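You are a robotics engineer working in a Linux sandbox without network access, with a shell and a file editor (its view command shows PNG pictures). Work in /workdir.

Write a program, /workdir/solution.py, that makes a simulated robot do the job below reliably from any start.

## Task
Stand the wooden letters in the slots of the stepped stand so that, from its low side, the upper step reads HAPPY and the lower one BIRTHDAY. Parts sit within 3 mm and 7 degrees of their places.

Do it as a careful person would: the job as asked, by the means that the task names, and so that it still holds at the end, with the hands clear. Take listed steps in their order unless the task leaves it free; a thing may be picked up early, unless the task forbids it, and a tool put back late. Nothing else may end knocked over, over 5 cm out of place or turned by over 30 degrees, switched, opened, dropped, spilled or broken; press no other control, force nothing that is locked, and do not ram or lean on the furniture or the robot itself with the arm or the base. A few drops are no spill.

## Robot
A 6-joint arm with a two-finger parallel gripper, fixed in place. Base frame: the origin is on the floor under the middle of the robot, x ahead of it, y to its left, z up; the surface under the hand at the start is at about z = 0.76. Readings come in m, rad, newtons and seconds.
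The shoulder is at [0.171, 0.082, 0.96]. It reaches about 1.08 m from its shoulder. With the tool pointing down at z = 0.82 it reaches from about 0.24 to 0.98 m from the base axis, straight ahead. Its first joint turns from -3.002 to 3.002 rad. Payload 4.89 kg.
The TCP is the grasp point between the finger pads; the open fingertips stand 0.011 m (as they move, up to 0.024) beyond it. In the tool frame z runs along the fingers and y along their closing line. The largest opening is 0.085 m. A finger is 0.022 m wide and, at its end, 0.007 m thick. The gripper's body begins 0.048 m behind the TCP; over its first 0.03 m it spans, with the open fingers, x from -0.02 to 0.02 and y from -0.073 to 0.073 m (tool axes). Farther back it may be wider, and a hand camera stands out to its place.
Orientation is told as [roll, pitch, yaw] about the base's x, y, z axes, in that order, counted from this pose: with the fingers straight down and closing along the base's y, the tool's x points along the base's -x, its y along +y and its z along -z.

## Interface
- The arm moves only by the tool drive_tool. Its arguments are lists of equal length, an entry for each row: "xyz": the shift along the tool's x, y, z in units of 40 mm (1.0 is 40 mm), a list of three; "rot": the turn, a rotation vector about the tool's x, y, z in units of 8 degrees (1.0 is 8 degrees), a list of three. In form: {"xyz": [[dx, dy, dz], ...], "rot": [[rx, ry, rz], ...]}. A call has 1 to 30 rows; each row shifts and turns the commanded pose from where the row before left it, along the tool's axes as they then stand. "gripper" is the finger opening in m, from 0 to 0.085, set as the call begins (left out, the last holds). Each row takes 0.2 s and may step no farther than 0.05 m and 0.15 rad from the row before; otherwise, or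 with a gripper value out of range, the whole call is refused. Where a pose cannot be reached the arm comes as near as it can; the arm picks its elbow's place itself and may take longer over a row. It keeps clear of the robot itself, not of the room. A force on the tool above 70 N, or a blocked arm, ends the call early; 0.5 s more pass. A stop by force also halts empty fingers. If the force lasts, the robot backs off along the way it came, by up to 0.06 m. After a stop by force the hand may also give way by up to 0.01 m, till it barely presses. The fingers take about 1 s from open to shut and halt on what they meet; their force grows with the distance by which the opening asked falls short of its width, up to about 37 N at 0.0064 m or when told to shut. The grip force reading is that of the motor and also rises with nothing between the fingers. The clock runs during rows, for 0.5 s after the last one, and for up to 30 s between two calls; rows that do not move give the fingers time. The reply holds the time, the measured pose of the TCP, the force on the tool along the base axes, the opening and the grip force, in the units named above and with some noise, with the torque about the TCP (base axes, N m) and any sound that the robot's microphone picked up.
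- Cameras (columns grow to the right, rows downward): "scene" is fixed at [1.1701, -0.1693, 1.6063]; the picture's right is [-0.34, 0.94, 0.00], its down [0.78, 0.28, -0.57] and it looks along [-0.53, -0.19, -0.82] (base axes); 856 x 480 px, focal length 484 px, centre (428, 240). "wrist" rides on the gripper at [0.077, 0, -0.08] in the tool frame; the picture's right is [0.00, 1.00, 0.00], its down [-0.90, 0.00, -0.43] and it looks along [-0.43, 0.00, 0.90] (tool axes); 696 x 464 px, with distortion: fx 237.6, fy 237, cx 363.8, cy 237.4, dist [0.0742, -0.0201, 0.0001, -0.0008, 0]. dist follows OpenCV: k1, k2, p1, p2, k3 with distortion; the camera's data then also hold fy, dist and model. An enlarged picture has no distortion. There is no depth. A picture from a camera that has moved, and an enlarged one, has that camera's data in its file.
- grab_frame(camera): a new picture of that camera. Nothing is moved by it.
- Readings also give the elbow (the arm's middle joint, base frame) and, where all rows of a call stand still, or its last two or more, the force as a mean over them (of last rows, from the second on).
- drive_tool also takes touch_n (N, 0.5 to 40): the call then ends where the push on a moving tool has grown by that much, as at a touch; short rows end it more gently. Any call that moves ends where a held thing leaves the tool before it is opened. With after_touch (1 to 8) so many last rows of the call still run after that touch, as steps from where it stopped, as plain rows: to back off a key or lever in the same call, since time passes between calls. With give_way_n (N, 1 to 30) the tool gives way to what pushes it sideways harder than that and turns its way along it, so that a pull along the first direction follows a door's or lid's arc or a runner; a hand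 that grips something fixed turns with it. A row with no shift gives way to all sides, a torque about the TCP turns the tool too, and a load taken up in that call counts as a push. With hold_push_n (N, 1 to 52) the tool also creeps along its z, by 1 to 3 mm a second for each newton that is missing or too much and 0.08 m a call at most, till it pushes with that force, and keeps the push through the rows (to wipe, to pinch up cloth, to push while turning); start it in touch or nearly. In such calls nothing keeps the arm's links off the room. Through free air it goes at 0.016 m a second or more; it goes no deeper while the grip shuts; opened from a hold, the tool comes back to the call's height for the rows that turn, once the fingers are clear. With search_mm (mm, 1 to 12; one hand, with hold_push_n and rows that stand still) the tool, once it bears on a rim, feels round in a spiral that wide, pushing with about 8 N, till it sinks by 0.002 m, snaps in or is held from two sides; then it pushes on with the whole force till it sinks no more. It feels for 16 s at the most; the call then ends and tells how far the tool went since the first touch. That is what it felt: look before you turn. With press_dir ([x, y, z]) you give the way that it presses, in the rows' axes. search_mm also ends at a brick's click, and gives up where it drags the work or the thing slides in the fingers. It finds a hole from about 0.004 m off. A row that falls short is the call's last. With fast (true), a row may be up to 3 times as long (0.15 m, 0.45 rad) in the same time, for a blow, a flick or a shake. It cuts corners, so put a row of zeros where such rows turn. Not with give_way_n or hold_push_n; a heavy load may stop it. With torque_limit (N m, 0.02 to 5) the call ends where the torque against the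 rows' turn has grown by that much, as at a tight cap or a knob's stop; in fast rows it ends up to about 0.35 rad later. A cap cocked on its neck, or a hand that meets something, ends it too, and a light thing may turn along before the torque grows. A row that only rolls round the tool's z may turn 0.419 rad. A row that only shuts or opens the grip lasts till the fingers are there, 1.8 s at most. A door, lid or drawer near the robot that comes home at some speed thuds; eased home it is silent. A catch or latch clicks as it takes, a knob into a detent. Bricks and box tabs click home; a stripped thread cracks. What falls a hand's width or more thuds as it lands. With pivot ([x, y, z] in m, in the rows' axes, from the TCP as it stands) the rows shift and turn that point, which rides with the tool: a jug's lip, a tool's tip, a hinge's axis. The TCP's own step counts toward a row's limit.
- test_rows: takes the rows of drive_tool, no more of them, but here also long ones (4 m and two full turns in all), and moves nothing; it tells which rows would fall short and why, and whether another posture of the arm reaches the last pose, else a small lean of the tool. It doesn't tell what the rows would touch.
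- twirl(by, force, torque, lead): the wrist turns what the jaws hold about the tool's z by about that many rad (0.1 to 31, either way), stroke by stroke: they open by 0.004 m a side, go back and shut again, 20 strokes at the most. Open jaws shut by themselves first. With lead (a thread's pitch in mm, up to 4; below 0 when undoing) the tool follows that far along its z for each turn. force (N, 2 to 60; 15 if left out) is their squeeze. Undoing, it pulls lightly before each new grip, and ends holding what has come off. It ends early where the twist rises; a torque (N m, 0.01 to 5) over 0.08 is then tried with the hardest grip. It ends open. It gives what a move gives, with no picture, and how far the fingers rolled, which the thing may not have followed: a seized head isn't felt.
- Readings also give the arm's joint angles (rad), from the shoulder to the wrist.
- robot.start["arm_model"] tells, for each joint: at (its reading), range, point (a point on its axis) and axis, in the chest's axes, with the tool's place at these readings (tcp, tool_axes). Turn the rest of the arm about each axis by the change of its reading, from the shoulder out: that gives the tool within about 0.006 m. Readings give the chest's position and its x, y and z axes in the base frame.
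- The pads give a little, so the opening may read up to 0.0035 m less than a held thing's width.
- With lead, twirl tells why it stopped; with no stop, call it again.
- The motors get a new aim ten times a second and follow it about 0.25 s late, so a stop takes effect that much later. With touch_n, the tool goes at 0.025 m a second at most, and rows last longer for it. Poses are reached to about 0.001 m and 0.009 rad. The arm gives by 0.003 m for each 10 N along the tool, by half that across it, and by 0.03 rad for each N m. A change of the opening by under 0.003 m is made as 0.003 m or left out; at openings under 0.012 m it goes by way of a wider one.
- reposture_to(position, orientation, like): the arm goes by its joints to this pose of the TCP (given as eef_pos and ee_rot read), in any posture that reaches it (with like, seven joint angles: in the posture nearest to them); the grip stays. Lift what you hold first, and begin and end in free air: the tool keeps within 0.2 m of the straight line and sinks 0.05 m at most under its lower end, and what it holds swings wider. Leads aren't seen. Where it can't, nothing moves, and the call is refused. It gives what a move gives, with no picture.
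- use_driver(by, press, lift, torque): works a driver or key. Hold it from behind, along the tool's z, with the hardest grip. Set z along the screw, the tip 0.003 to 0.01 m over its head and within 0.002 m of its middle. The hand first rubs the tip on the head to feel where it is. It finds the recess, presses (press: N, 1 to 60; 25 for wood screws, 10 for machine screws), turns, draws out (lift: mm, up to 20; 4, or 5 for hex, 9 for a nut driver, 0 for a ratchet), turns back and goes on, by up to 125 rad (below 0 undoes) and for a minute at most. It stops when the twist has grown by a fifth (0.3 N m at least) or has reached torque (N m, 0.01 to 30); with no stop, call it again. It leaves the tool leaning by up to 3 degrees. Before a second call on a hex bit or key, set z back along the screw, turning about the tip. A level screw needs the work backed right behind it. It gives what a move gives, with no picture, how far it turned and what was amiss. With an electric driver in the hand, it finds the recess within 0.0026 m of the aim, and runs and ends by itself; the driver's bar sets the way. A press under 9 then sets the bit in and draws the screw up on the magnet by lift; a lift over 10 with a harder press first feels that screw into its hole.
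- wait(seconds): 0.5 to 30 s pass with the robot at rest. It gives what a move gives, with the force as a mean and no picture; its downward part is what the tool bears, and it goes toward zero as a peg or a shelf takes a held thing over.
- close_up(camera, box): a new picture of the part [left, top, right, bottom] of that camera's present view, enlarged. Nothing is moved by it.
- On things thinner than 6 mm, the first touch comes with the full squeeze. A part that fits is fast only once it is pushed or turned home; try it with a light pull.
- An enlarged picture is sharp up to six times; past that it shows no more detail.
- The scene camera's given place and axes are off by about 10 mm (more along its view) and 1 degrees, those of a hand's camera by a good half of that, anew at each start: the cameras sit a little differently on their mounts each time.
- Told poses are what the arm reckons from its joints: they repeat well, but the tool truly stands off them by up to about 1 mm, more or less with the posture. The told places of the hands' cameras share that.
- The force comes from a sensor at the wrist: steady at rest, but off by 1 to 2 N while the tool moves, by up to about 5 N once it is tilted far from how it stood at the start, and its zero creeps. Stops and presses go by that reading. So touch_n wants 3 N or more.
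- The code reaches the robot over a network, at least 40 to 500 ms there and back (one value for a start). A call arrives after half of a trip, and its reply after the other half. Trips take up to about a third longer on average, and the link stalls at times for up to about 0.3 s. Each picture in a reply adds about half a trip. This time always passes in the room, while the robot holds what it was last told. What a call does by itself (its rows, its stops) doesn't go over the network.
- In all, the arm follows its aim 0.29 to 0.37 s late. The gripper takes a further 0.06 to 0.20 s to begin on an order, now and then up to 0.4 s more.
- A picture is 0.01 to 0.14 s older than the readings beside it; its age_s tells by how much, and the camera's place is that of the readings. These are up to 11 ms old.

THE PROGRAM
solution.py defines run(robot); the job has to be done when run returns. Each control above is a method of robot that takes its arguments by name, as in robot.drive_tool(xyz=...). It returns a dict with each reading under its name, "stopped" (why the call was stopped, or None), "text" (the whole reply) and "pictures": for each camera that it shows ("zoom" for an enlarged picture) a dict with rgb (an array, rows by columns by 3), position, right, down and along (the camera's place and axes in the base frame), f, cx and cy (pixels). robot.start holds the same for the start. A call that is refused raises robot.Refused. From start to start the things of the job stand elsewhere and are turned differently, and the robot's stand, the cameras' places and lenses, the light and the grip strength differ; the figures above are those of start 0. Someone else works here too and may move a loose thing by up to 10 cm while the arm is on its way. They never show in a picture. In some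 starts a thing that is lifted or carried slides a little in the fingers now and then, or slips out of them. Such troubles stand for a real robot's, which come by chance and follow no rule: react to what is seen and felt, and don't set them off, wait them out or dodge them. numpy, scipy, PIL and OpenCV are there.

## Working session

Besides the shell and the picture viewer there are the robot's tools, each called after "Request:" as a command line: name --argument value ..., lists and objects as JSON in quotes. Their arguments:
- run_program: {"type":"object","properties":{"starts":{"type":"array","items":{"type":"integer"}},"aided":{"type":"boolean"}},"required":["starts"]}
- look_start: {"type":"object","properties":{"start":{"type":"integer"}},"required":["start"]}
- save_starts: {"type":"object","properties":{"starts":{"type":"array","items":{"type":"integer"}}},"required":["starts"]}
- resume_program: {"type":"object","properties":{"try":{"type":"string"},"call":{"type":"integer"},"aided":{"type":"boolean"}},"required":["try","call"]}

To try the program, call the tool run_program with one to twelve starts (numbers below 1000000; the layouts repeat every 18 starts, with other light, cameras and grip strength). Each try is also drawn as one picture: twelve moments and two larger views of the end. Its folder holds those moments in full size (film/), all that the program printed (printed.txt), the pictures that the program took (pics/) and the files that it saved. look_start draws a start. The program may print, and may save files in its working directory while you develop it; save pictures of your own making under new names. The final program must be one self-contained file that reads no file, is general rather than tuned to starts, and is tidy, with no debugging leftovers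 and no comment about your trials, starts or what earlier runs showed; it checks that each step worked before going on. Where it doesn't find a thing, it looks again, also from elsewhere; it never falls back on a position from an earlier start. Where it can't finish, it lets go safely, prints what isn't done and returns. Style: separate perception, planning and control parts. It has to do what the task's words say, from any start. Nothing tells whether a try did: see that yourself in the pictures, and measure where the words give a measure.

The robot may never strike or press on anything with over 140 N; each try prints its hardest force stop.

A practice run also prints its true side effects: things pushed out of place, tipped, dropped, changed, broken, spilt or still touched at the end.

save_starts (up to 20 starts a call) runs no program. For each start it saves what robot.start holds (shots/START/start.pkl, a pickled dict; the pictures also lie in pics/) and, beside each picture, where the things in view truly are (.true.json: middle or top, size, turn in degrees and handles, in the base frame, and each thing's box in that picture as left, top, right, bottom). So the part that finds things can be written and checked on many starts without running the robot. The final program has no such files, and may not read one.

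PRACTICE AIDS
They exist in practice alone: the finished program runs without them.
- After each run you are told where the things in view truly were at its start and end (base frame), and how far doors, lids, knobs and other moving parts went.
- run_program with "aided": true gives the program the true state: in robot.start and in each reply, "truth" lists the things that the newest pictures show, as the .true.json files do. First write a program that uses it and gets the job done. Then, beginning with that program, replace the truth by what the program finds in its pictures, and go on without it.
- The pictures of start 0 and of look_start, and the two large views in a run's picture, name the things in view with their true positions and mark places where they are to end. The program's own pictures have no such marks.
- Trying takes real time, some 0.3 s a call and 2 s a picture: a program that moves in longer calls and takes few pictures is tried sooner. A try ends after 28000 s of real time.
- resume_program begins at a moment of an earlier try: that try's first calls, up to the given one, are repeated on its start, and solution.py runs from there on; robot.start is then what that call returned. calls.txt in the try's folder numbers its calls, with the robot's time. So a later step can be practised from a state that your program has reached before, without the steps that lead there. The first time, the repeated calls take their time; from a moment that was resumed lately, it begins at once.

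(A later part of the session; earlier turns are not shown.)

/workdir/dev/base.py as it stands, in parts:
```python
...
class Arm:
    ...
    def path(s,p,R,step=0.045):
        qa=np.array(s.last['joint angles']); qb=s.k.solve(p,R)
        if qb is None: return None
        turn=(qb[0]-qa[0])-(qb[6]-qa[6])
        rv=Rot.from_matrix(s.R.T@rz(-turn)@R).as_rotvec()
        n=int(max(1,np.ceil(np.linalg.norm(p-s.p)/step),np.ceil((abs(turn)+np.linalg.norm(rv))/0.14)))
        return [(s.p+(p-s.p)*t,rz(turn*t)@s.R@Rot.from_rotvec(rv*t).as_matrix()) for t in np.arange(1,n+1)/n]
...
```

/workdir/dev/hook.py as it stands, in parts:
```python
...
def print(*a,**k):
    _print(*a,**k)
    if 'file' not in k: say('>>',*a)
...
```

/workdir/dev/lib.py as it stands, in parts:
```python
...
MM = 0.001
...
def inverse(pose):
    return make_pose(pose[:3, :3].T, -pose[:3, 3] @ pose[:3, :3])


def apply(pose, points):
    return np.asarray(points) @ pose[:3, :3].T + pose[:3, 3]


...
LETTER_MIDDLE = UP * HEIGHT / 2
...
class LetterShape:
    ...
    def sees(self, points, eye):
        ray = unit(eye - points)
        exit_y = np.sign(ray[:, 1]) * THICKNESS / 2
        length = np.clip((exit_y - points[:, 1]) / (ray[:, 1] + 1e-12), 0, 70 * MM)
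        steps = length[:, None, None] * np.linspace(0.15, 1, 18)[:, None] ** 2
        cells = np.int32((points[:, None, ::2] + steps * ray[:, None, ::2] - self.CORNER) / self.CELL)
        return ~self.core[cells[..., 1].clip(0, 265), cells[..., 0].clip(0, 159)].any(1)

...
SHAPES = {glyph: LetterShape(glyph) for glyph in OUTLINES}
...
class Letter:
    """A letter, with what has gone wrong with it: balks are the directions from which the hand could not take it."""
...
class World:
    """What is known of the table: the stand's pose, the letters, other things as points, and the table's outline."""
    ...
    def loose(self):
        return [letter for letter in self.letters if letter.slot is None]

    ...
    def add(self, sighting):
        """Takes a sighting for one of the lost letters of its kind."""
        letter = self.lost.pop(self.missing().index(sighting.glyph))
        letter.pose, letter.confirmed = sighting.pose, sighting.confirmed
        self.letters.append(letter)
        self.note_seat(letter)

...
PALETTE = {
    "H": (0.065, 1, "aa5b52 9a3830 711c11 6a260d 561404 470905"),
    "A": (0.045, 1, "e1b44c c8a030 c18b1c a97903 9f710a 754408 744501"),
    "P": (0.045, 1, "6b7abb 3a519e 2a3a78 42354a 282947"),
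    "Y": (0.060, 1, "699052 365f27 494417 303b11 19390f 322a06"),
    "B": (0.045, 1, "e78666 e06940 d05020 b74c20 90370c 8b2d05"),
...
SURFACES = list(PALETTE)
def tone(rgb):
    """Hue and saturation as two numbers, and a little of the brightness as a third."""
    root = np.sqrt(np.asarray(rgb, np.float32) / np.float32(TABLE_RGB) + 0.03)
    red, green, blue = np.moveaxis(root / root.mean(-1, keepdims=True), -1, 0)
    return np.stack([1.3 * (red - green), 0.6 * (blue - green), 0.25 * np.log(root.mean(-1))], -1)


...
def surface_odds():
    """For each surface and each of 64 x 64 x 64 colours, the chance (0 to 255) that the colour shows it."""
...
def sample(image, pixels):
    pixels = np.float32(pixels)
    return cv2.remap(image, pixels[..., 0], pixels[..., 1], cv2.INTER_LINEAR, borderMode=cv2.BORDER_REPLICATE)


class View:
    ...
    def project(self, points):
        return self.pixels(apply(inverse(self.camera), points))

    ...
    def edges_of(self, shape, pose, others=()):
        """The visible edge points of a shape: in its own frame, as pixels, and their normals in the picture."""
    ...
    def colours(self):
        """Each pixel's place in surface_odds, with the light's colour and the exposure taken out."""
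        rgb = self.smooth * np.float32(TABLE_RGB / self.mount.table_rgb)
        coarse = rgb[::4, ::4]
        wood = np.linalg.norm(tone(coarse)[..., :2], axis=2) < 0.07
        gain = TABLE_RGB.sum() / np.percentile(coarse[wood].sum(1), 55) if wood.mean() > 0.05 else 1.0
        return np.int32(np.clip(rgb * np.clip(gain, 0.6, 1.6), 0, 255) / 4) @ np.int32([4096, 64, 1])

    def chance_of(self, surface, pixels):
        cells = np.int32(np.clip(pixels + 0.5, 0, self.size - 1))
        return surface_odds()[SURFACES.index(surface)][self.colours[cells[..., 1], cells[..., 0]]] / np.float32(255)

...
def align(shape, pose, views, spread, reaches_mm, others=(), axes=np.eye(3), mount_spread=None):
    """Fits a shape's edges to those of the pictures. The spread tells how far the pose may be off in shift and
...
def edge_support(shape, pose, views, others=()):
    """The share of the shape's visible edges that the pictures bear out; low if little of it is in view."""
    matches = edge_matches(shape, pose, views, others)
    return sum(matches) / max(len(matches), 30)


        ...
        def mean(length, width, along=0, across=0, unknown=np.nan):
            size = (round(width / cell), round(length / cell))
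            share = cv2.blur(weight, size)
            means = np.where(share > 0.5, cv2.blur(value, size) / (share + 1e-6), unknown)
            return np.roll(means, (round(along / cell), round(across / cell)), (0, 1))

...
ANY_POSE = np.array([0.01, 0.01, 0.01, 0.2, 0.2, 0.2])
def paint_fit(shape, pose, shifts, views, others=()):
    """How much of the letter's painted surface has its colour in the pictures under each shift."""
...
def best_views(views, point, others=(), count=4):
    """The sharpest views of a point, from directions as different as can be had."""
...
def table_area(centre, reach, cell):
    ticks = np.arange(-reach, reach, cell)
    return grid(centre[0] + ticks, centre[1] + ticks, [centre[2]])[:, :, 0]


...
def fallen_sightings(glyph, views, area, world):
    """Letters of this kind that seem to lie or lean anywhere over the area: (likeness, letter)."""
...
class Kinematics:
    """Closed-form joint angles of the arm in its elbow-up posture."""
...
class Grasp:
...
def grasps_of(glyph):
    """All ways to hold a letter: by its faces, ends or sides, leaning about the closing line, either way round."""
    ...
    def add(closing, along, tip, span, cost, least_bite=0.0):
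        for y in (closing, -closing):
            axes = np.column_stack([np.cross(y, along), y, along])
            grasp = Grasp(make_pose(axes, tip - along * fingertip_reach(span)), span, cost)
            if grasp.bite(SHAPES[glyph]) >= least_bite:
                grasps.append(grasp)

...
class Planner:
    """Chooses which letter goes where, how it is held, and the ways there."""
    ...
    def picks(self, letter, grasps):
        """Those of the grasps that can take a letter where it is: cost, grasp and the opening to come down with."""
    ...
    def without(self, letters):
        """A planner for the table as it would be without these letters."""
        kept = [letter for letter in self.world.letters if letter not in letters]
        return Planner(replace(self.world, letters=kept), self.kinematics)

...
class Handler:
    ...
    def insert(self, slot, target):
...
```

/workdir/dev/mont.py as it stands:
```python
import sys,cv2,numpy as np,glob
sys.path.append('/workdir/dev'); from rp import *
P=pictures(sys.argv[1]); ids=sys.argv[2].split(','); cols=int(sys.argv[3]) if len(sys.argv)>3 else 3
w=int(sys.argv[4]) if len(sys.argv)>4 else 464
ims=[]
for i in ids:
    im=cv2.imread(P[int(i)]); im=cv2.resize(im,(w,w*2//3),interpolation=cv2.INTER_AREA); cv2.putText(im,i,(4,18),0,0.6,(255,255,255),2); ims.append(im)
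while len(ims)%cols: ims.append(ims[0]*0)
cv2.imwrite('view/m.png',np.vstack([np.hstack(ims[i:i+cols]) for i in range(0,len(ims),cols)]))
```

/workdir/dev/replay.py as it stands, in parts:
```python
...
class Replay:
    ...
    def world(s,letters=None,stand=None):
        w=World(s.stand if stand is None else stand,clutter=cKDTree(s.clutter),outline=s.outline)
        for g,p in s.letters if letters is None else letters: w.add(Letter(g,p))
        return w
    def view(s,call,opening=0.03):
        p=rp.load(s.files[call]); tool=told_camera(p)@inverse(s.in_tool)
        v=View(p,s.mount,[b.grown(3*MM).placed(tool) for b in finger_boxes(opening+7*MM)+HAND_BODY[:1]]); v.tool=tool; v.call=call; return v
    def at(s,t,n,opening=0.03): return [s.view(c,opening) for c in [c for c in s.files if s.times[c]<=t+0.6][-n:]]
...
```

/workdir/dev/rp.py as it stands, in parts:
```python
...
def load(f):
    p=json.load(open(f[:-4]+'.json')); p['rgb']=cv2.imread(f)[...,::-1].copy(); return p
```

Request:
run_program --starts '[102,103,104,105,106,100]' --aided true

```text
start 102: the program ran to its end; ended at 1468 s after 589 calls; force stops 0; side effects: none; picture: runs/020_start102/film.png
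truly, at the start (base frame, m): stepped letter stand middle [0.737, -0.242, 0.796], turned -136.0 degrees; red wooden letter middle [0.501, -0.225, 0.791], turned 41.0 degrees; yellow wooden letter middle [0.841, -0.028, 0.791], turned 148.0 degrees; blue wooden letter middle [0.532, -0.289, 0.791], turned 0.0 degrees; blue wooden letter middle [0.62, -0.146, 0.791], turned -76.0 degrees; green wooden letter middle [0.777, -0.065, 0.791], turned -94.0 degrees; orange wooden letter middle [0.481, -0.475, 0.791], turned 115.0 degrees; teal wooden letter middle [0.986, -0.099, 0.791], turned -78.0 degrees; pink wooden letter middle [0.575, -0.234, 0.791], turned 82.0 degrees; purple wooden letter middle [0.457, -0.298, 0.791], turned -61.0 degrees; red wooden letter middle [0.679, -0.076, 0.791], turned -53.0 degrees; white wooden letter middle [0.415, -0.336, 0.791], turned 14.0 degrees; yellow wooden letter middle [1.035, 0.06, 0.791], turned -6.0 degrees; green wooden letter middle [0.726, -0.029, 0.791], turned 58.0 degrees
truly, at the end (base frame, m): stepped letter stand middle [0.737, -0.242, 0.796], turned -136.0 degrees; red wooden letter middle [0.819, -0.2, 0.851], turned 44.0 degrees; yellow wooden letter middle [0.641, -0.301, 0.808], turned 44.0 degrees; blue wooden letter middle [0.725, -0.248, 0.806], turned 31.0 degrees; blue wooden letter middle [0.723, -0.291, 0.851], turned -136.0 degrees; green wooden letter middle [0.691, -0.321, 0.851], turned 44.0 degrees; orange wooden letter middle [0.832, -0.117, 0.808], turned -136.0 degrees; teal wooden letter middle [0.801, -0.148, 0.808], turned 44.0 degrees; pink wooden letter middle [0.769, -0.178, 0.808], turned -136.0 degrees; purple wooden letter middle [0.737, -0.209, 0.808], turned 44.0 degrees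; red wooden letter middle [0.705, -0.24, 0.808], turned -136.0 degrees; white wooden letter middle [0.673, -0.27, 0.808], turned -136.0 degrees; yellow wooden letter middle [0.77, -0.344, 0.773], turned 62.0 degrees; green wooden letter middle [0.61, -0.331, 0.808], turned 44.0 degrees; side plate middle [0.954, -0.332, 0.789], turned -70.0 degrees; side plate middle [0.955, -0.332, 0.782], turned -43.0 degrees
Setback: dropped for practice.
Setback: the Y has slipped out of the fingers.
Setback: dropped for practice.
Setback: the D has slipped out of the fingers.
Setback: dropped for practice.
Setback: the H has slipped out of the fingers.
Setback: dropped for practice.
Setback: the T has slipped out of the fingers.
Setback: dropped for practice.
Setback: the P has slipped out of the fingers.
Setback: dropped for practice.
Setback: the A has slipped out of the fingers.
Not done: the A on the upper step.
Not done: the P on the upper step.

start 103: the program ran to its end; ended at 1718 s after 713 calls; force stops 0; side effects: none; picture: runs/020_start103/film.png
truly, at the start (base frame, m): stepped letter stand middle [0.809, -0.231, 0.796], turned -132.0 degrees; red wooden letter middle [0.677, -0.216, 0.791], turned 133.0 degrees; yellow wooden letter middle [0.985, -0.056, 0.791], turned 115.0 degrees; blue wooden letter middle [0.539, -0.329, 0.791], turned -151.0 degrees; blue wooden letter middle [0.566, -0.249, 0.791], turned -127.0 degrees; green wooden letter middle [0.816, -0.095, 0.791], turned 29.0 degrees; orange wooden letter middle [0.477, -0.534, 0.791], turned -16.0 degrees; teal wooden letter middle [0.819, 0.012, 0.791], turned 171.0 degrees; pink wooden letter middle [0.63, -0.478, 0.791], turned 158.0 degrees; purple wooden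 letter middle [0.771, -0.131, 0.791], turned 136.0 degrees; red wooden letter middle [1.062, -0.122, 0.791], turned -176.0 degrees; white wooden letter middle [0.637, -0.408, 0.791], turned 33.0 degrees; yellow wooden letter middle [1.016, 0.08, 0.791], turned -131.0 degrees; green wooden letter middle [0.614, -0.207, 0.791], turned 26.0 degrees
truly, at the end (base frame, m): stepped letter stand middle [0.809, -0.231, 0.796], turned -132.0 degrees; red wooden letter middle [0.888, -0.184, 0.851], turned 48.0 degrees; yellow wooden letter middle [0.858, -0.216, 0.851], turned 48.0 degrees; blue wooden letter middle [0.829, -0.248, 0.851], turned -132.0 degrees; blue wooden letter middle [0.799, -0.281, 0.851], turned -132.0 degrees; green wooden letter middle [0.769, -0.313, 0.851], turned -133.0 degrees; orange wooden letter middle [0.895, -0.101, 0.808], turned -132.0 degrees; teal wooden letter middle [0.865, -0.133, 0.808], turned -132.0 degrees; pink wooden letter middle [0.836, -0.165, 0.808], turned -132.0 degrees; purple wooden letter middle [0.806, -0.198, 0.808], turned 48.0 degrees; red wooden letter middle [0.777, -0.231, 0.808], turned 48.0 degrees; white wooden letter middle [0.747, -0.263, 0.808], turned -132.0 degrees; yellow wooden letter middle [0.717, -0.296, 0.808], turned -132.0 degrees; green wooden letter middle [0.688, -0.328, 0.808], turned 48.0 degrees; side plate middle [0.99, -0.367, 0.789], turned -70.0 degrees; side plate middle [0.99, -0.367, 0.782], turned -43.0 degrees
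Setback: dropped for practice.
Setback: the B has slipped out of the fingers.
Setback: dropped for practice.
Setback: the I has slipped out of the fingers.
Setback: dropped for practice.
Setback: the H has slipped out of the fingers.
Setback: dropped for practice.
Setback: the H has slipped out of the fingers.
Setback: dropped for practice.
Setback: the R has slipped out of the fingers.
Setback: dropped for practice.
Setback: the T has slipped out of the fingers.
The stand reads HAPPY BIRTHDAY.

start 104: the program ran to its end; ended at 2028 s after 723 calls; force stops 0; side effects: none; picture: runs/020_start104/film.png
truly, at the start (base frame, m): stepped letter stand middle [0.747, -0.304, 0.796], turned -137.0 degrees; red wooden letter middle [0.464, -0.644, 0.791], turned 104.0 degrees; yellow wooden letter middle [0.922, 0.028, 0.791], turned -139.0 degrees; blue wooden letter middle [0.615, -0.203, 0.791], turned -132.0 degrees; blue wooden letter middle [0.373, -0.415, 0.791], turned -97.0 degrees; green wooden letter middle [1.002, -0.125, 0.791], turned 174.0 degrees; orange wooden letter middle [0.488, -0.366, 0.791], turned -97.0 degrees; teal wooden letter middle [0.953, -0.218, 0.791], turned -50.0 degrees; pink wooden letter middle [0.359, -0.527, 0.791], turned -73.0 degrees; purple wooden letter middle [0.422, -0.501, 0.791], turned 134.0 degrees; red wooden letter middle [0.73, -0.054, 0.791], turned 91.0 degrees; white wooden letter middle [0.542, -0.51, 0.791], turned -164.0 degrees; yellow wooden letter middle [1.063, -0.116, 0.791], turned -42.0 degrees; green wooden letter middle [0.599, -0.258, 0.791], turned -46.0 degrees; blue washing bowl middle [0.29, -0.756, 0.801], turned -45.0 degrees
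truly, at the end (base frame, m): stepped letter stand middle [0.747, -0.304, 0.796], turned -137.0 degrees; red wooden letter middle [0.829, -0.262, 0.851], turned -137.0 degrees; yellow wooden letter middle [0.65, -0.362, 0.808], turned -137.0 degrees; blue wooden letter middle [0.765, -0.323, 0.851], turned -137.0 degrees; blue wooden letter middle [0.733, -0.353, 0.851], turned -137.0 degrees; green wooden letter middle [0.7, -0.383, 0.851], turned -137.0 degrees; orange wooden letter middle [0.843, -0.181, 0.808], turned -137.0 degrees; teal wooden letter middle [0.811, -0.211, 0.808], turned 43.0 degrees; pink wooden letter middle [0.779, -0.241, 0.808], turned -137.0 degrees; purple wooden letter middle [0.747, -0.272, 0.808], turned 43.0 degrees; red wooden letter middle [0.715, -0.302, 0.808], turned 43.0 degrees; white wooden letter middle [0.682, -0.332, 0.808], turned -137.0 degrees; yellow wooden letter middle [0.797, -0.293, 0.851], turned 43.0 degrees; green wooden letter middle [0.619, -0.391, 0.808], turned -137.0 degrees; side plate middle [0.919, -0.438, 0.789], turned -70.0 degrees; side plate middle [0.92, -0.438, 0.782], turned -43.0 degrees
Setback: dropped for practice.
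Setback: the Y has slipped out of the fingers.
Setback: dropped for practice.
Setback: the H has slipped out of the fingers.
Setback: dropped for practice.
Setback: the A has slipped out of the fingers.
Setback: dropped for practice.
Setback: the H has slipped out of the fingers.
Setback: dropped for practice.
Setback: the T has slipped out of the fingers.
Setback: dropped for practice.
Setback: the R has slipped out of the fingers.
Setback: there is no room to take the A.
Setback: dropped for practice.
Setback: the P has slipped out of the fingers.
The stand reads HAPPY BIRTHDAY.

start 105: the program ran to its end; ended at 2147 s after 813 calls; force stops 0; side effects: none; picture: runs/020_start105/film.png
truly, at the start (base frame, m): stepped letter stand middle [0.627, -0.39, 0.796], turned 34.0 degrees; red wooden letter middle [0.565, -0.279, 0.791], turned -105.0 degrees; yellow wooden letter middle [1.107, -0.16, 0.791], turned -13.0 degrees; blue wooden letter middle [0.526, -0.608, 0.791], turned 6.0 degrees; blue wooden letter middle [0.458, -0.632, 0.791], turned 10.0 degrees; green wooden letter middle [0.807, -0.239, 0.791], turned -125.0 degrees; orange wooden letter middle [0.248, -0.654, 0.791], turned -29.0 degrees; teal wooden letter middle [0.861, -0.18, 0.791], turned -39.0 degrees; pink wooden letter middle [0.72, -0.144, 0.791], turned 13.0 degrees; purple wooden letter middle [0.42, -0.55, 0.791], turned 166.0 degrees; red wooden letter middle [0.873, -0.054, 0.791], turned 12.0 degrees; white wooden letter middle [0.339, -0.618, 0.791], turned -63.0 degrees; yellow wooden letter middle [0.807, -0.154, 0.791], turned -176.0 degrees; green wooden letter middle [0.965, -0.284, 0.791], turned 0.0 degrees
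truly, at the end (base frame, m): stepped letter stand middle [0.627, -0.39, 0.796], turned 34.0 degrees; red wooden letter middle [0.539, -0.417, 0.851], turned -146.0 degrees; yellow wooden letter middle [0.575, -0.393, 0.851], turned 34.0 degrees; blue wooden letter middle [0.648, -0.344, 0.851], turned 34.0 degrees; blue wooden letter middle [0.612, -0.368, 0.851], turned 33.0 degrees; green wooden letter middle [0.685, -0.318, 0.851], turned 34.0 degrees; teal wooden letter middle [0.548, -0.471, 0.808], turned -146.0 degrees; pink wooden letter middle [0.585, -0.446, 0.808], turned 34.0 degrees; purple wooden letter middle [0.622, -0.422, 0.808], turned -146.0 degrees; red wooden letter middle [0.658, -0.397, 0.808], turned 34.0 degrees; yellow wooden letter middle [0.731, -0.348, 0.808], turned 34.0 degrees; green wooden letter middle [0.767, -0.324, 0.808], turned -146.0 degrees; glass cake dome middle [0.7, -0.742, 0.862], turned -45.0 degrees; candle box lid middle [0.575, -1.166, 0.782], turned to -0.0 degrees (shut 0.0, open 170.0); empty candle box middle [0.573, -1.167, 0.77], turned 27.0 degrees; blue washing bowl middle [0.29, -0.827, 0.801], turned -45.0 degrees
truly, parts that move: candle box lid turns from 0 (shut) to 170 (open) degrees: -0 at the start, -0 to -0 on the way, -0 at the end
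Setback: dropped for practice.
Setback: the Y has slipped out of the fingers.
Setback: dropped for practice.
Setback: the D has slipped out of the fingers.
Setback: dropped for practice.
Setback: the A has slipped out of the fingers.
Setback: the D is not where it should be.
Setback: dropped for practice.
Setback: the P has slipped out of the fingers.
Setback: the fingers met something on the way to the P.
Setback: the arm stopped in row 5: the held thing left the tool.
Setback: the P has slipped out of the fingers.
Setback: the P has slipped out of the fingers.
Setback: the P has slipped out of the fingers.
Setback: the fingers did not close on the P as planned.
Not done: the D on the lower step.

start 106: the program ran to its end; ended at 2215 s after 958 calls; force stops 0; side effects: none; picture: runs/020_start106/film.png
truly, at the start (base frame, m): stepped letter stand middle [0.85, -0.285, 0.796], turned 46.0 degrees; red wooden letter middle [0.623, -0.462, 0.791], turned -66.0 degrees; yellow wooden letter middle [0.736, -0.164, 0.791], turned 62.0 degrees; blue wooden letter middle [0.419, -0.512, 0.791], turned -85.0 degrees; blue wooden letter middle [0.648, -0.332, 0.791], turned 179.0 degrees; green wooden letter middle [0.776, -0.245, 0.791], turned 81.0 degrees; orange wooden letter middle [0.604, -0.531, 0.791], turned 62.0 degrees; teal wooden letter middle [0.939, -0.057, 0.791], turned -103.0 degrees; pink wooden letter middle [0.704, -0.216, 0.791], turned 93.0 degrees; purple wooden letter middle [0.599, -0.373, 0.791], turned 145.0 degrees; red wooden letter middle [0.84, 0.01, 0.791], turned 53.0 degrees; white wooden letter middle [0.689, -0.282, 0.791], turned 2.0 degrees; yellow wooden letter middle [1.055, -0.056, 0.791],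 turned 64.0 degrees; green wooden letter middle [0.814, -0.159, 0.791], turned 114.0 degrees; blue washing bowl middle [0.396, -0.721, 0.801], turned -45.0 degrees
truly, at the end (base frame, m): stepped letter stand middle [0.851, -0.287, 0.796], turned 46.0 degrees; red wooden letter middle [0.772, -0.333, 0.851], turned 46.0 degrees; yellow wooden letter middle [0.944, -0.224, 0.808], turned 46.0 degrees; blue wooden letter middle [0.832, -0.269, 0.851], turned 46.0 degrees; blue wooden letter middle [0.9, -0.473, 0.767], turned 60.0 degrees; green wooden letter middle [0.893, -0.206, 0.851], turned 46.0 degrees; orange wooden letter middle [0.762, -0.415, 0.808], turned 46.0 degrees; teal wooden letter middle [0.792, -0.383, 0.808], turned -133.0 degrees; pink wooden letter middle [0.836, -0.392, 0.767], turned 130.0 degrees; purple wooden letter middle [0.854, -0.32, 0.808], turned -133.0 degrees; red wooden letter middle [0.884, -0.288, 0.808], turned 46.0 degrees; white wooden letter middle [0.914, -0.257, 0.808], turned 46.0 degrees; yellow wooden letter middle [0.802, -0.301, 0.851], turned 46.0 degrees; green wooden letter middle [0.975, -0.193, 0.808], turned -133.0 degrees; side plate middle [1.025, -0.403, 0.789], turned -70.0 degrees; side plate middle [1.026, -0.403, 0.782], turned -43.0 degrees
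Setback: dropped for practice.
Setback: the R has slipped out of the fingers.
Setback: dropped for practice.
Setback: the D has slipped out of the fingers.
Setback: the arm stopped in row 12: the held thing left the tool.
Setback: the D has slipped out of the fingers.
Setback: the D is not where it should be.
Setback: dropped for practice.
Setback: the H has slipped out of the fingers.
Setback: dropped for practice.
Setback: the Y has slipped out of the fingers.
Setback: dropped for practice.
Setback: the P has slipped out of the fingers.
Setback: the H is not where it should be.
Setback: dropped for practice.
Setback: the A has slipped out of the fingers.
Setback: the fingers did not close on the H as planned.
Not done: the R on the lower step.
Not done: the P on the upper step.

start 100: the program ran to its end; ended at 1696 s after 708 calls; force stops 0; side effects: none; picture: runs/020_start100/film.png
truly, at the start (base frame, m): stepped letter stand middle [0.673, -0.375, 0.796], turned -135.0 degrees; red wooden letter middle [0.5, -0.329, 0.791], turned 51.0 degrees; yellow wooden letter middle [0.803, -0.093, 0.791], turned -26.0 degrees; blue wooden letter middle [0.502, -0.569, 0.791], turned 72.0 degrees; blue wooden letter middle [0.56, -0.344, 0.791], turned 135.0 degrees; green wooden letter middle [0.818, -0.184, 0.791], turned 23.0 degrees; orange wooden letter middle [0.395, -0.497, 0.791], turned 52.0 degrees; teal wooden letter middle [0.684, -0.175, 0.791], turned -55.0 degrees; pink wooden letter middle [0.537, -0.278, 0.791], turned -110.0 degrees; purple wooden letter middle [0.326, -0.546, 0.791], turned 74.0 degrees; red wooden letter middle [1.022, -0.064, 0.791], turned -74.0 degrees; white wooden letter middle [0.434, -0.536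, 0.791], turned -25.0 degrees; yellow wooden letter middle [0.747, -0.145, 0.791], turned 56.0 degrees; green wooden letter middle [0.658, -0.237, 0.791], turned -5.0 degrees
truly, at the end (base frame, m): stepped letter stand middle [0.673, -0.375, 0.796], turned -135.0 degrees; red wooden letter middle [0.64, -0.374, 0.808], turned 46.0 degrees; yellow wooden letter middle [0.578, -0.437, 0.808], turned -135.0 degrees; blue wooden letter middle [0.691, -0.394, 0.851], turned -135.0 degrees; blue wooden letter middle [0.681, -0.362, 0.806], turned -43.0 degrees; green wooden letter middle [0.629, -0.456, 0.851], turned 45.0 degrees; orange wooden letter middle [0.764, -0.249, 0.808], turned -134.0 degrees; teal wooden letter middle [0.733, -0.28, 0.808], turned -135.0 degrees; pink wooden letter middle [0.702, -0.311, 0.808], turned -135.0 degrees; purple wooden letter middle [0.671, -0.343, 0.808], turned 45.0 degrees; red wooden letter middle [0.753, -0.331, 0.851], turned -135.0 degrees; white wooden letter middle [0.608, -0.405, 0.808], turned -135.0 degrees; yellow wooden letter middle [0.721, -0.362, 0.851], turned 45.0 degrees; green wooden letter middle [0.547, -0.467, 0.808], turned -135.0 degrees; side plate middle [0.884, -0.473, 0.789], turned -70.0 degrees; side plate middle [0.884, -0.473, 0.782], turned -43.0 degrees
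Setback: dropped for practice.
Setback: the Y has slipped out of the fingers.
Setback: dropped for practice.
Setback: the Y has slipped out of the fingers.
Setback: dropped for practice.
Setback: the R has slipped out of the fingers.
Setback: dropped for practice.
Setback: the I has slipped out of the fingers.
Setback: dropped for practice.
Setback: the A has slipped out of the fingers.
Setback: the A is not where it should be.
Setback: dropped for practice.
Setback: the P has slipped out of the fingers.
Setback: there is no room to take the H.
Setback: the arm stopped in row 5: the held thing left the tool.
Setback: the H has slipped out of the fingers.
Not done: the P on the upper step.
```

```bash
cd /workdir; ls runs/020_*/world*.npy; for s in 102 105 106 100; do echo == $s; grep -E "NO MOVE|TRUTH differs" runs/020_start$s/log.txt | tail -3 | cut -c1-200; done; echo; grep -vE "  (along|stand|lower|sight|WIGGLE) " runs/020_start105/log.txt | grep -E "D'|MOVE D|DROP D| D " | cut -c1-60,150-260 | head -24
```

```text
runs/020_start102/world1362.npy
runs/020_start102/world1449.npy
runs/020_start105/world1969.npy
runs/020_start105/world2096.npy
runs/020_start105/world2143.npy
runs/020_start106/world1869.npy
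runs/020_start106/world2144.npy
runs/020_start106/world2209.npy
== 102
1399 TRUTH differs [('P', [13.0, -5.0, 48.0], 61)]
1449 TRUTH differs [('P', [13.0, -4.0, 48.0], 61)]
1449 NO MOVE [('A', [47, 96, 12], 104, 0)] real 1761
== 105
2127 TRUTH differs [('D', [-170.0, -127.0, 9.0], 506)]
2143 TRUTH differs [('D', [-170.0, -127.0, 9.0], 506)]
2143 NO MOVE [('D', [-423, -564, 30], 0, 0)] real 2279
== 106
1938 TRUTH differs [('H', [22.0, -25.0, 48.0], 27)]
2144 NO MOVE [('R', [-86, -62, 7], 90, -90), ('P', [-100, -163, 7], 90, -90)] real 2530
2209 NO MOVE [('R', [-86, -62, 7], 90, -90), ('P', [-100, -163, 7], 90, -90)] real 2585
== 100
1658 NO MOVE [] real 1903
1684 TRUTH differs [('P', [-16.0, -4.0, 47.0], 55)]
1684 NO MOVE [] real 1932

353 MOVE D slot 15 tilt 0 cost 1.3 [ 0.339 -0.618  0.789] re
381 DROP D 14 23 [-107.  -27.   95.]
383 >> Setback: the D has slipped out of the fingers.
410    standi [(0.35, 'D', [-166, -110, 30], 0, 0)]
410    fallen [(0.69, 'D', [-170, -126, 7], 90, 90)]
410 LOOKED 8 Y80 T71 H65 R68 P26(0.8 -6.2 0.1 | 0.0 -0.0 -2.
562 LOOKED 8 Y72(0.4 -0.4 0.2 | 0.0 -0.1 179.9) A79 T76 H72 ng [] [('Y', [-13, -123, 7], 90, -90), ('D', [-170, -126, 7], 90, 90), ('A', [270, 68, 8], 90, -90)]
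657 MOVE D park 35 tilt 30 cost 4.9 [ 0.555 -0.589  0.766] r
664 >> Setback: the D is not where it should be.
697    fallen [(0.49, 'D', [-170, -126, 7], 90, 90)]
697 LOOKED 8 I65(0.6 0.3 0.6 | -0.0 0.3 179.7) B67 R71(0.2 -[('Y', [-13, -123, 7], 90, 90), ('A', [270, 68, 8], 90, -90)]
697 TRUTH differs [('D', [-170.0, -126.0, 9.0], 9000)]
764    standi [(0.63, 'D', [-423, -564, 30], 0, 0)]
764 TRUTH differs [('D', [-170.0, -126.0, 9.0], 506)]
896 TRUTH differs [('D', [-170.0, -126.0, 9.0], 506)]
1037 TRUTH differs [('D', [-170.0, -126.0, 9.0], 506), ('P',
1089 TRUTH differs [('D', [-170.0, -126.0, 9.0], 506)]
1170 TRUTH differs [('D', [-171.0, -126.0, 9.0], 506)]
1490 TRUTH differs [('D', [-170.0, -127.0, 9.0], 506)]
1577 TRUTH differs [('D', [-170.0, -126.0, 9.0], 506)]
1716 TRUTH differs [('D', [-170.0, -126.0, 9.0], 506)]
1969 NO MOVE [('D', [-424, -563, 30], 0, 0)] real 2126
1995 TRUTH differs [('D', [-170.0, -127.0, 9.0], 506)]
2010 TRUTH differs [('D', [-170.0, -127.0, 9.0], 506)]
```

View /workdir/runs/020_start106/film.png

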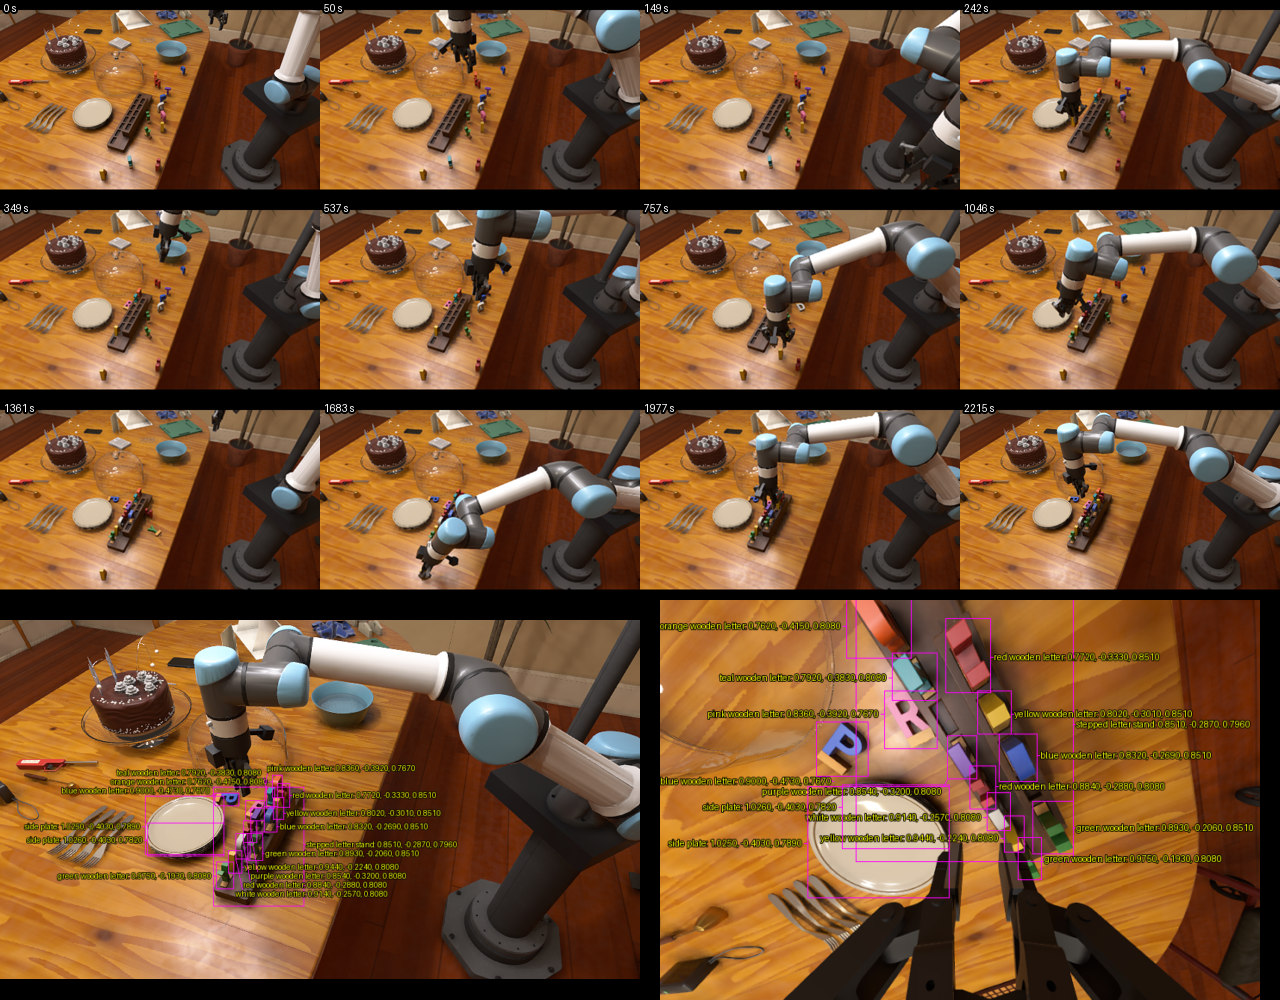

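```bash
cd /workdir/dev && cat > t12.py <<'EOF'
import sys; sys.path.insert(0,'/workdir/dev')
from lib import *
import pickle,glob
st=pickle.load(open(glob.glob('/workdir/shots/*/start.pkl')[0],'rb'))
for f in sys.argv[1:]:
    d=np.load(f,allow_pickle=True).item(); c=d['clutter']
    # glass points are those off the 12 mm layers
    z=c[:,2]-d['stand'][2,3]; top=c[z>z.max()-1e-6]
    onl=abs(z/0.012-np.round(z/0.012))<1e-6; glass=c[~onl&(z>0)]; ctr=(glass.max(0)+glass.min(0))/2; r=(glass.max(0)-glass.min(0))[0]/2
    ing=np.linalg.norm(c[:,:2]-ctr[:2],axis=1)<r+1e-3
    rr=np.linalg.norm(c[:,:2]-ctr[:2],axis=1)
    print(f[-28:],'dome r',round(r,3),'at',np.round(apply(inverse(d['stand']),ctr)*1000))
    for name,cc in (('full',c),('trim',c[ing|(z<0.04)]),('trim+round',c[(ing&((rr/r)**2+(np.maximum(z-0.5*r,0)/(0.9*r))**2<1.01))|(z<0.04)]),('none',c[-1:])):
        w=World(d['stand'],clutter=cKDTree(cc),outline=d['outline'])
        for g,p in d['letters']: w.add(Letter(g,p))
        P=Planner(w,Kinematics(st))
        print('  ',name,[(l.glyph,len(P.picks(l,grasps_of(l.glyph))),len(P.without(w.letters).picks(l,grasps_of(l.glyph)))) for l in w.loose()])
EOF
OMP_NUM_THREADS=1 python3 t12.py ../runs/020_start102/world1449.npy ../runs/020_start106/world2209.npy; cd ..; tail -14 runs/020_start105/log.txt | cut -c1-170; grep -A1 -B6 "D is not where" runs/020_start105/log.txt | cut -c1-120 | tail -4; awk '$2>655 && $2<699 && /close_up/ {printf "%s:%s ",$1,$2} $2>2097 && /close_up/ {printf "%s:%s ",$1,$2}' runs/020_start105/calls.txt; echo; grep -A8 "DROP P" runs/020_start100/log.txt | cut -c1-130
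```

```text
s/020_start102/world1449.npy dome r 0.148 at [226. 232. 108.]
   full [('A', 0, 0)]
   trim [('A', 0, 2)]
   trim+round [('A', 0, 2)]
   none [('A', 31, 37)]
s/020_start106/world2209.npy dome r 0.146 at [-282. -210.  107.]
   full [('R', 0, 0), ('P', 0, 0)]
   trim [('R', 0, 0), ('P', 0, 0)]
   trim+round [('R', 0, 0), ('P', 0, 0)]
   none [('R', 0, 2), ('P', 2, 6)]
2077   along 12 Y 0.76 -0.0 -0.0 -0.1 | -0.0 -0.0 -0.0
2082   along 16 Y 0.8 0.0 0.1 -0.0 | -0.0 -0.0 -0.0
2082   stand 0.78 -0.0 -0.4 0.0 | 0.0 -0.0 0.2
2091   lower -0.3 -0.2 0.1 -0.3 | -0.0 -0.1 -0.1
2096   stand 0.76 0.0 -0.2 0.0 | 0.0 0.0 0.0
2096   along 14 Y 0.86 -0.0 -0.2 -0.7 | 0.0 -0.0 -0.0
2096 NO MOVE [('D', [-425, -562, 30], 0, 0)] real 2243
2127   stand 0.69 0.0 0.4 -0.0 | -0.0 0.0 -0.2
2127 LOOKED 8 I72(0.7 0.4 0.1 | 0.2 -0.6 -179.6) Y76 A80 T76 H71 R70 Y68(-0.4 -0.5 0.0 | -0.3 -0.3 -180.0) A70 P70 P66 missing [] []
2127 TRUTH differs [('D', [-170.0, -127.0, 9.0], 506)]
2143 LOOKED 2  missing [] []
2143 TRUTH differs [('D', [-170.0, -127.0, 9.0], 506)]
2143 NO MOVE [('D', [-423, -564, 30], 0, 0)] real 2279
2147 >> Not done: the D on the lower step.
657 MOVE D park 35 tilt 30 cost 4.9 [ 0.555 -0.589  0.766] real 858
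664   sight D 0.45 0.5 -0.2 -0.5 | -0.0 0.1 0.0
664 >> Setback: the D is not where it should be.
697   stand 0.74 0.4 0.4 -0.0 | -0.0 -0.0 -0.0
247:657.3 250:664.7 253:672.9 254:673.5 256:679.4 257:680.1 259:687.2 260:687.8 263:697.6 264:698.2 798:2108.0 799:2108.6 801:2114.6 802:2115.2 804:2121.1 805:2121.7 807:2127.8 808:2128.4 811:2143.0 812:2143.6 
1097 DROP P 14 21 [ 18. -13. 116.]
1097 >> Setback: dropped for practice.
1098 >> Setback: the P has slipped out of the fingers.
1121   stand 0.73 -0.2 -0.2 0.1 | -0.0 0.0 -0.0
1121    seated []
1121    standi []
1121    fallen []
1121 LOOKED 8 A72(0.6 0.1 0.5 | 0.2 -0.3 -179.9) D69 T64(0.1 -0.1 0.2 | -0.2 -0.6 -179.9) B71 H64 Y71(0.3 -0.5 0.1 | 0.0 -0.2 179.
1121 TRUTH differs [('P', [-16.0, -3.0, 47.0], 275)]
```

```bash
cd /workdir && python3 dev/mont.py 020_start105 250,257,812 3 400 && cp view/m.png view/m1.png && ids=$(awk '$2>1099 && $2<1123 && /close_up/ {print $1}' runs/020_start100/calls.txt | sed -n '2p;4p;6p' | paste -sd,) && python3 dev/mont.py 020_start100 $ids 3 400 && python3 -c "
import cv2,numpy as np; cv2.imwrite('view/m.png',np.vstack([cv2.imread('view/m1.png'),cv2.imread('view/m.png')]))" && echo $ids
```

```text
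454,457,460
```

View /workdir/view/m.png

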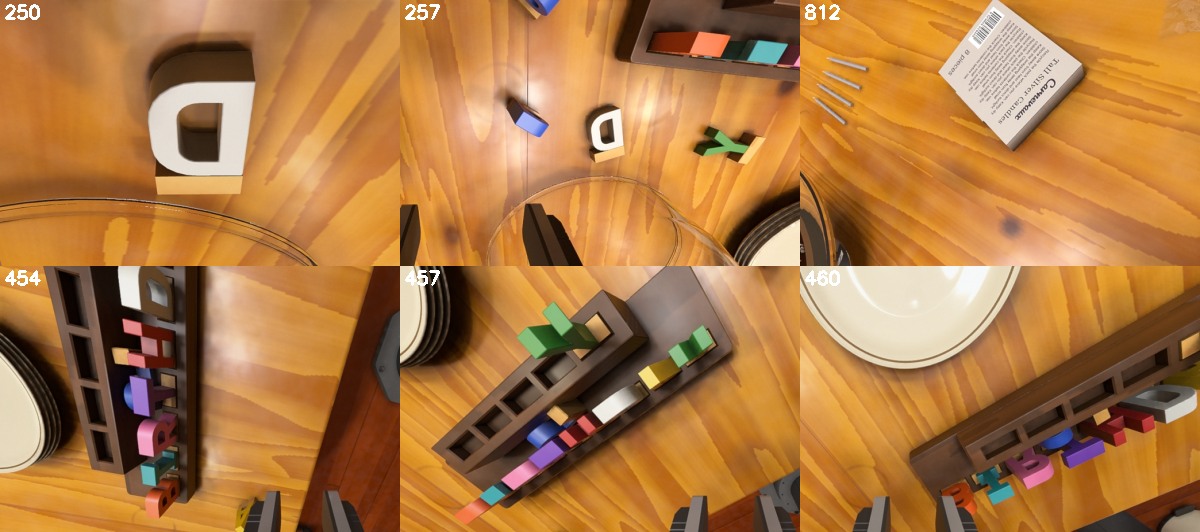

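```bash
cd /workdir/dev && cat > t13.py <<'EOF'
from replay import *
R=Replay('020_start105'); V=R.at(697.9,8)+[R.view(250)]; w=R.world([l for l in R.letters if l[0] in 'P'][:0]); sh=SHAPES['D']
c=apply(R.stand,(-0.170,-0.126,0))
best=max(fallen_sightings('D',V[:8],table_area(c,0.06,5*MM),w),key=score_of); p=best[1].pose; print(best[0],apply(inverse(R.stand),best[1].middle),p[2,:3])
ch=best_views(V,best[1].middle)
free=align(sh,p,ch,ANY_POSE,(2,1.5,1,0.7,0.5)); print('free',apply(inverse(R.stand)@free,LETTER_MIDDLE),free[2,:3])
for q in (p,free):
    print([(v.call,round(edge_support(sh,q,[v]),2),round(float(paint_fit(sh,q,np.zeros((1,3)),[v])[0]),2)) for v in V])
v=V[-1]; px=v.project(apply(p,sh.paint)); print(np.median(sample(v.smooth,px[None])[0],0),R.mount.table_rgb)
im=v.rgb[...,::-1].copy()
for x,y in v.edges_of(sh,p)[1]: cv2.circle(im,(round(x),round(y)),1,(0,0,255),-1)
cv2.imwrite('../view/m.png',im[60:400,180:520])
EOF
OMP_NUM_THREADS=1 python3 t13.py
```

```text
0.4777476146253728 [-0.17050211 -0.126298    0.0077911 ] [-1.10515524e-04  9.99999973e-01  2.03859308e-04]
free [-0.17051443 -0.12643455  0.00786106] [0.00360302 0.99999195 0.00176778]
[(253, np.float64(0.75), 0.22), (254, np.float64(0.69), 0.17), (256, np.float64(0.84), 0.2), (257, np.float64(0.73), 0.12), (259, np.float64(0.72), 0.21), (260, np.float64(0.61), 0.18), (263, np.float64(0.82), 0.33), (264, np.float64(0.81), 0.34), (250, np.float64(0.73), 0.15)]
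[(253, np.float64(0.75), 0.22), (254, np.float64(0.68), 0.17), (256, np.float64(0.85), 0.2), (257, np.float64(0.73), 0.13), (259, np.float64(0.71), 0.21), (260, np.float64(0.59), 0.18), (263, np.float64(0.83), 0.33), (264, np.float64(0.81), 0.34), (250, np.float64(0.78), 0.15)]
[223.76395 214.59926 205.35535] [217.17284 145.25984  71.61701]
```

```bash
cd /workdir/dev && cat >> t13.py <<'EOF'
pts=sh.paint[sh.sees(sh.paint,apply(inverse(p),v.eye))]; px=v.project(apply(p,pts)); ch=v.chance_of('D',px); face=abs(pts[:,1])>0.007
print(len(pts),face.sum(),ch[face].mean(),ch[~face].mean())
cells=np.int32(px+0.5); code=v.colours[cells[:,1],cells[:,0]]; rgb=np.stack([code//4096,code//64%64,code%64],1)*4+2
print(np.median(rgb[face],0),np.median(rgb[~face],0), {s:int(surface_odds()[i][code[face]].mean()) for i,s in enumerate(SURFACES)}, tone(np.median(rgb[face],0)), tone([list(bytes.fromhex(c)) for c in PALETTE['D'][2].split()]).round(2).tolist())
EOF
OMP_NUM_THREADS=1 python3 t13.py | tail -2
```

```text
[223.76395 214.59926 205.35535] [217.17284 145.25984  71.61701]
66 0 nan 0.14711824/workdir/dev/t13.py:14: RuntimeWarning: Mean of empty slice.
  print(len(pts),face.sum(),ch[face].mean(),ch[~face].mean())
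numpy/_core/_methods.py:144: RuntimeWarning: invalid value encountered in divide
  ret = ret.dtype.type(ret / rcount)
numpy/_core/fromnumeric.py:3860: RuntimeWarning: Mean of empty slice.
  return _methods._mean(a, axis=axis, dtype=dtype,
numpy/_core/_methods.py:136: RuntimeWarning: invalid value encountered in divide
  ret = um.true_divide(
/workdir/dev/t13.py:16: RuntimeWarning: Mean of empty slice.
  print(np.median(rgb[face],0),np.median(rgb[~face],0), {s:int(surface_odds()[i][code[face]].mean()) for i,s in enumerate(SURFACES)}, tone(np.median(rgb[face],0)), tone([list(bytes.fromhex(c)) for c in PALETTE['D'][2].split()]).round(2).tolist())
numpy/_core/_methods.py:144: RuntimeWarning: invalid value encountered in scalar divide
  ret = ret.dtype.type(ret / rcount)
Traceback (most recent call last):
  File "/workdir/dev/t13.py", line 16, in <module>
    print(np.median(rgb[face],0),np.median(rgb[~face],0), {s:int(surface_odds()[i][code[face]].mean()) for i,s in enumerate(SURFACES)}, tone(np.median(rgb[face],0)), tone([list(bytes.fromhex(c)) for c in PALETTE['D'][2].split()]).round(2).tolist())
                                                             ~~~^^^^^^^^^^^^^^^^^^^^^^^^^^^^^^^^^^^^^^
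ValueError: cannot convert float NaN to integer
```

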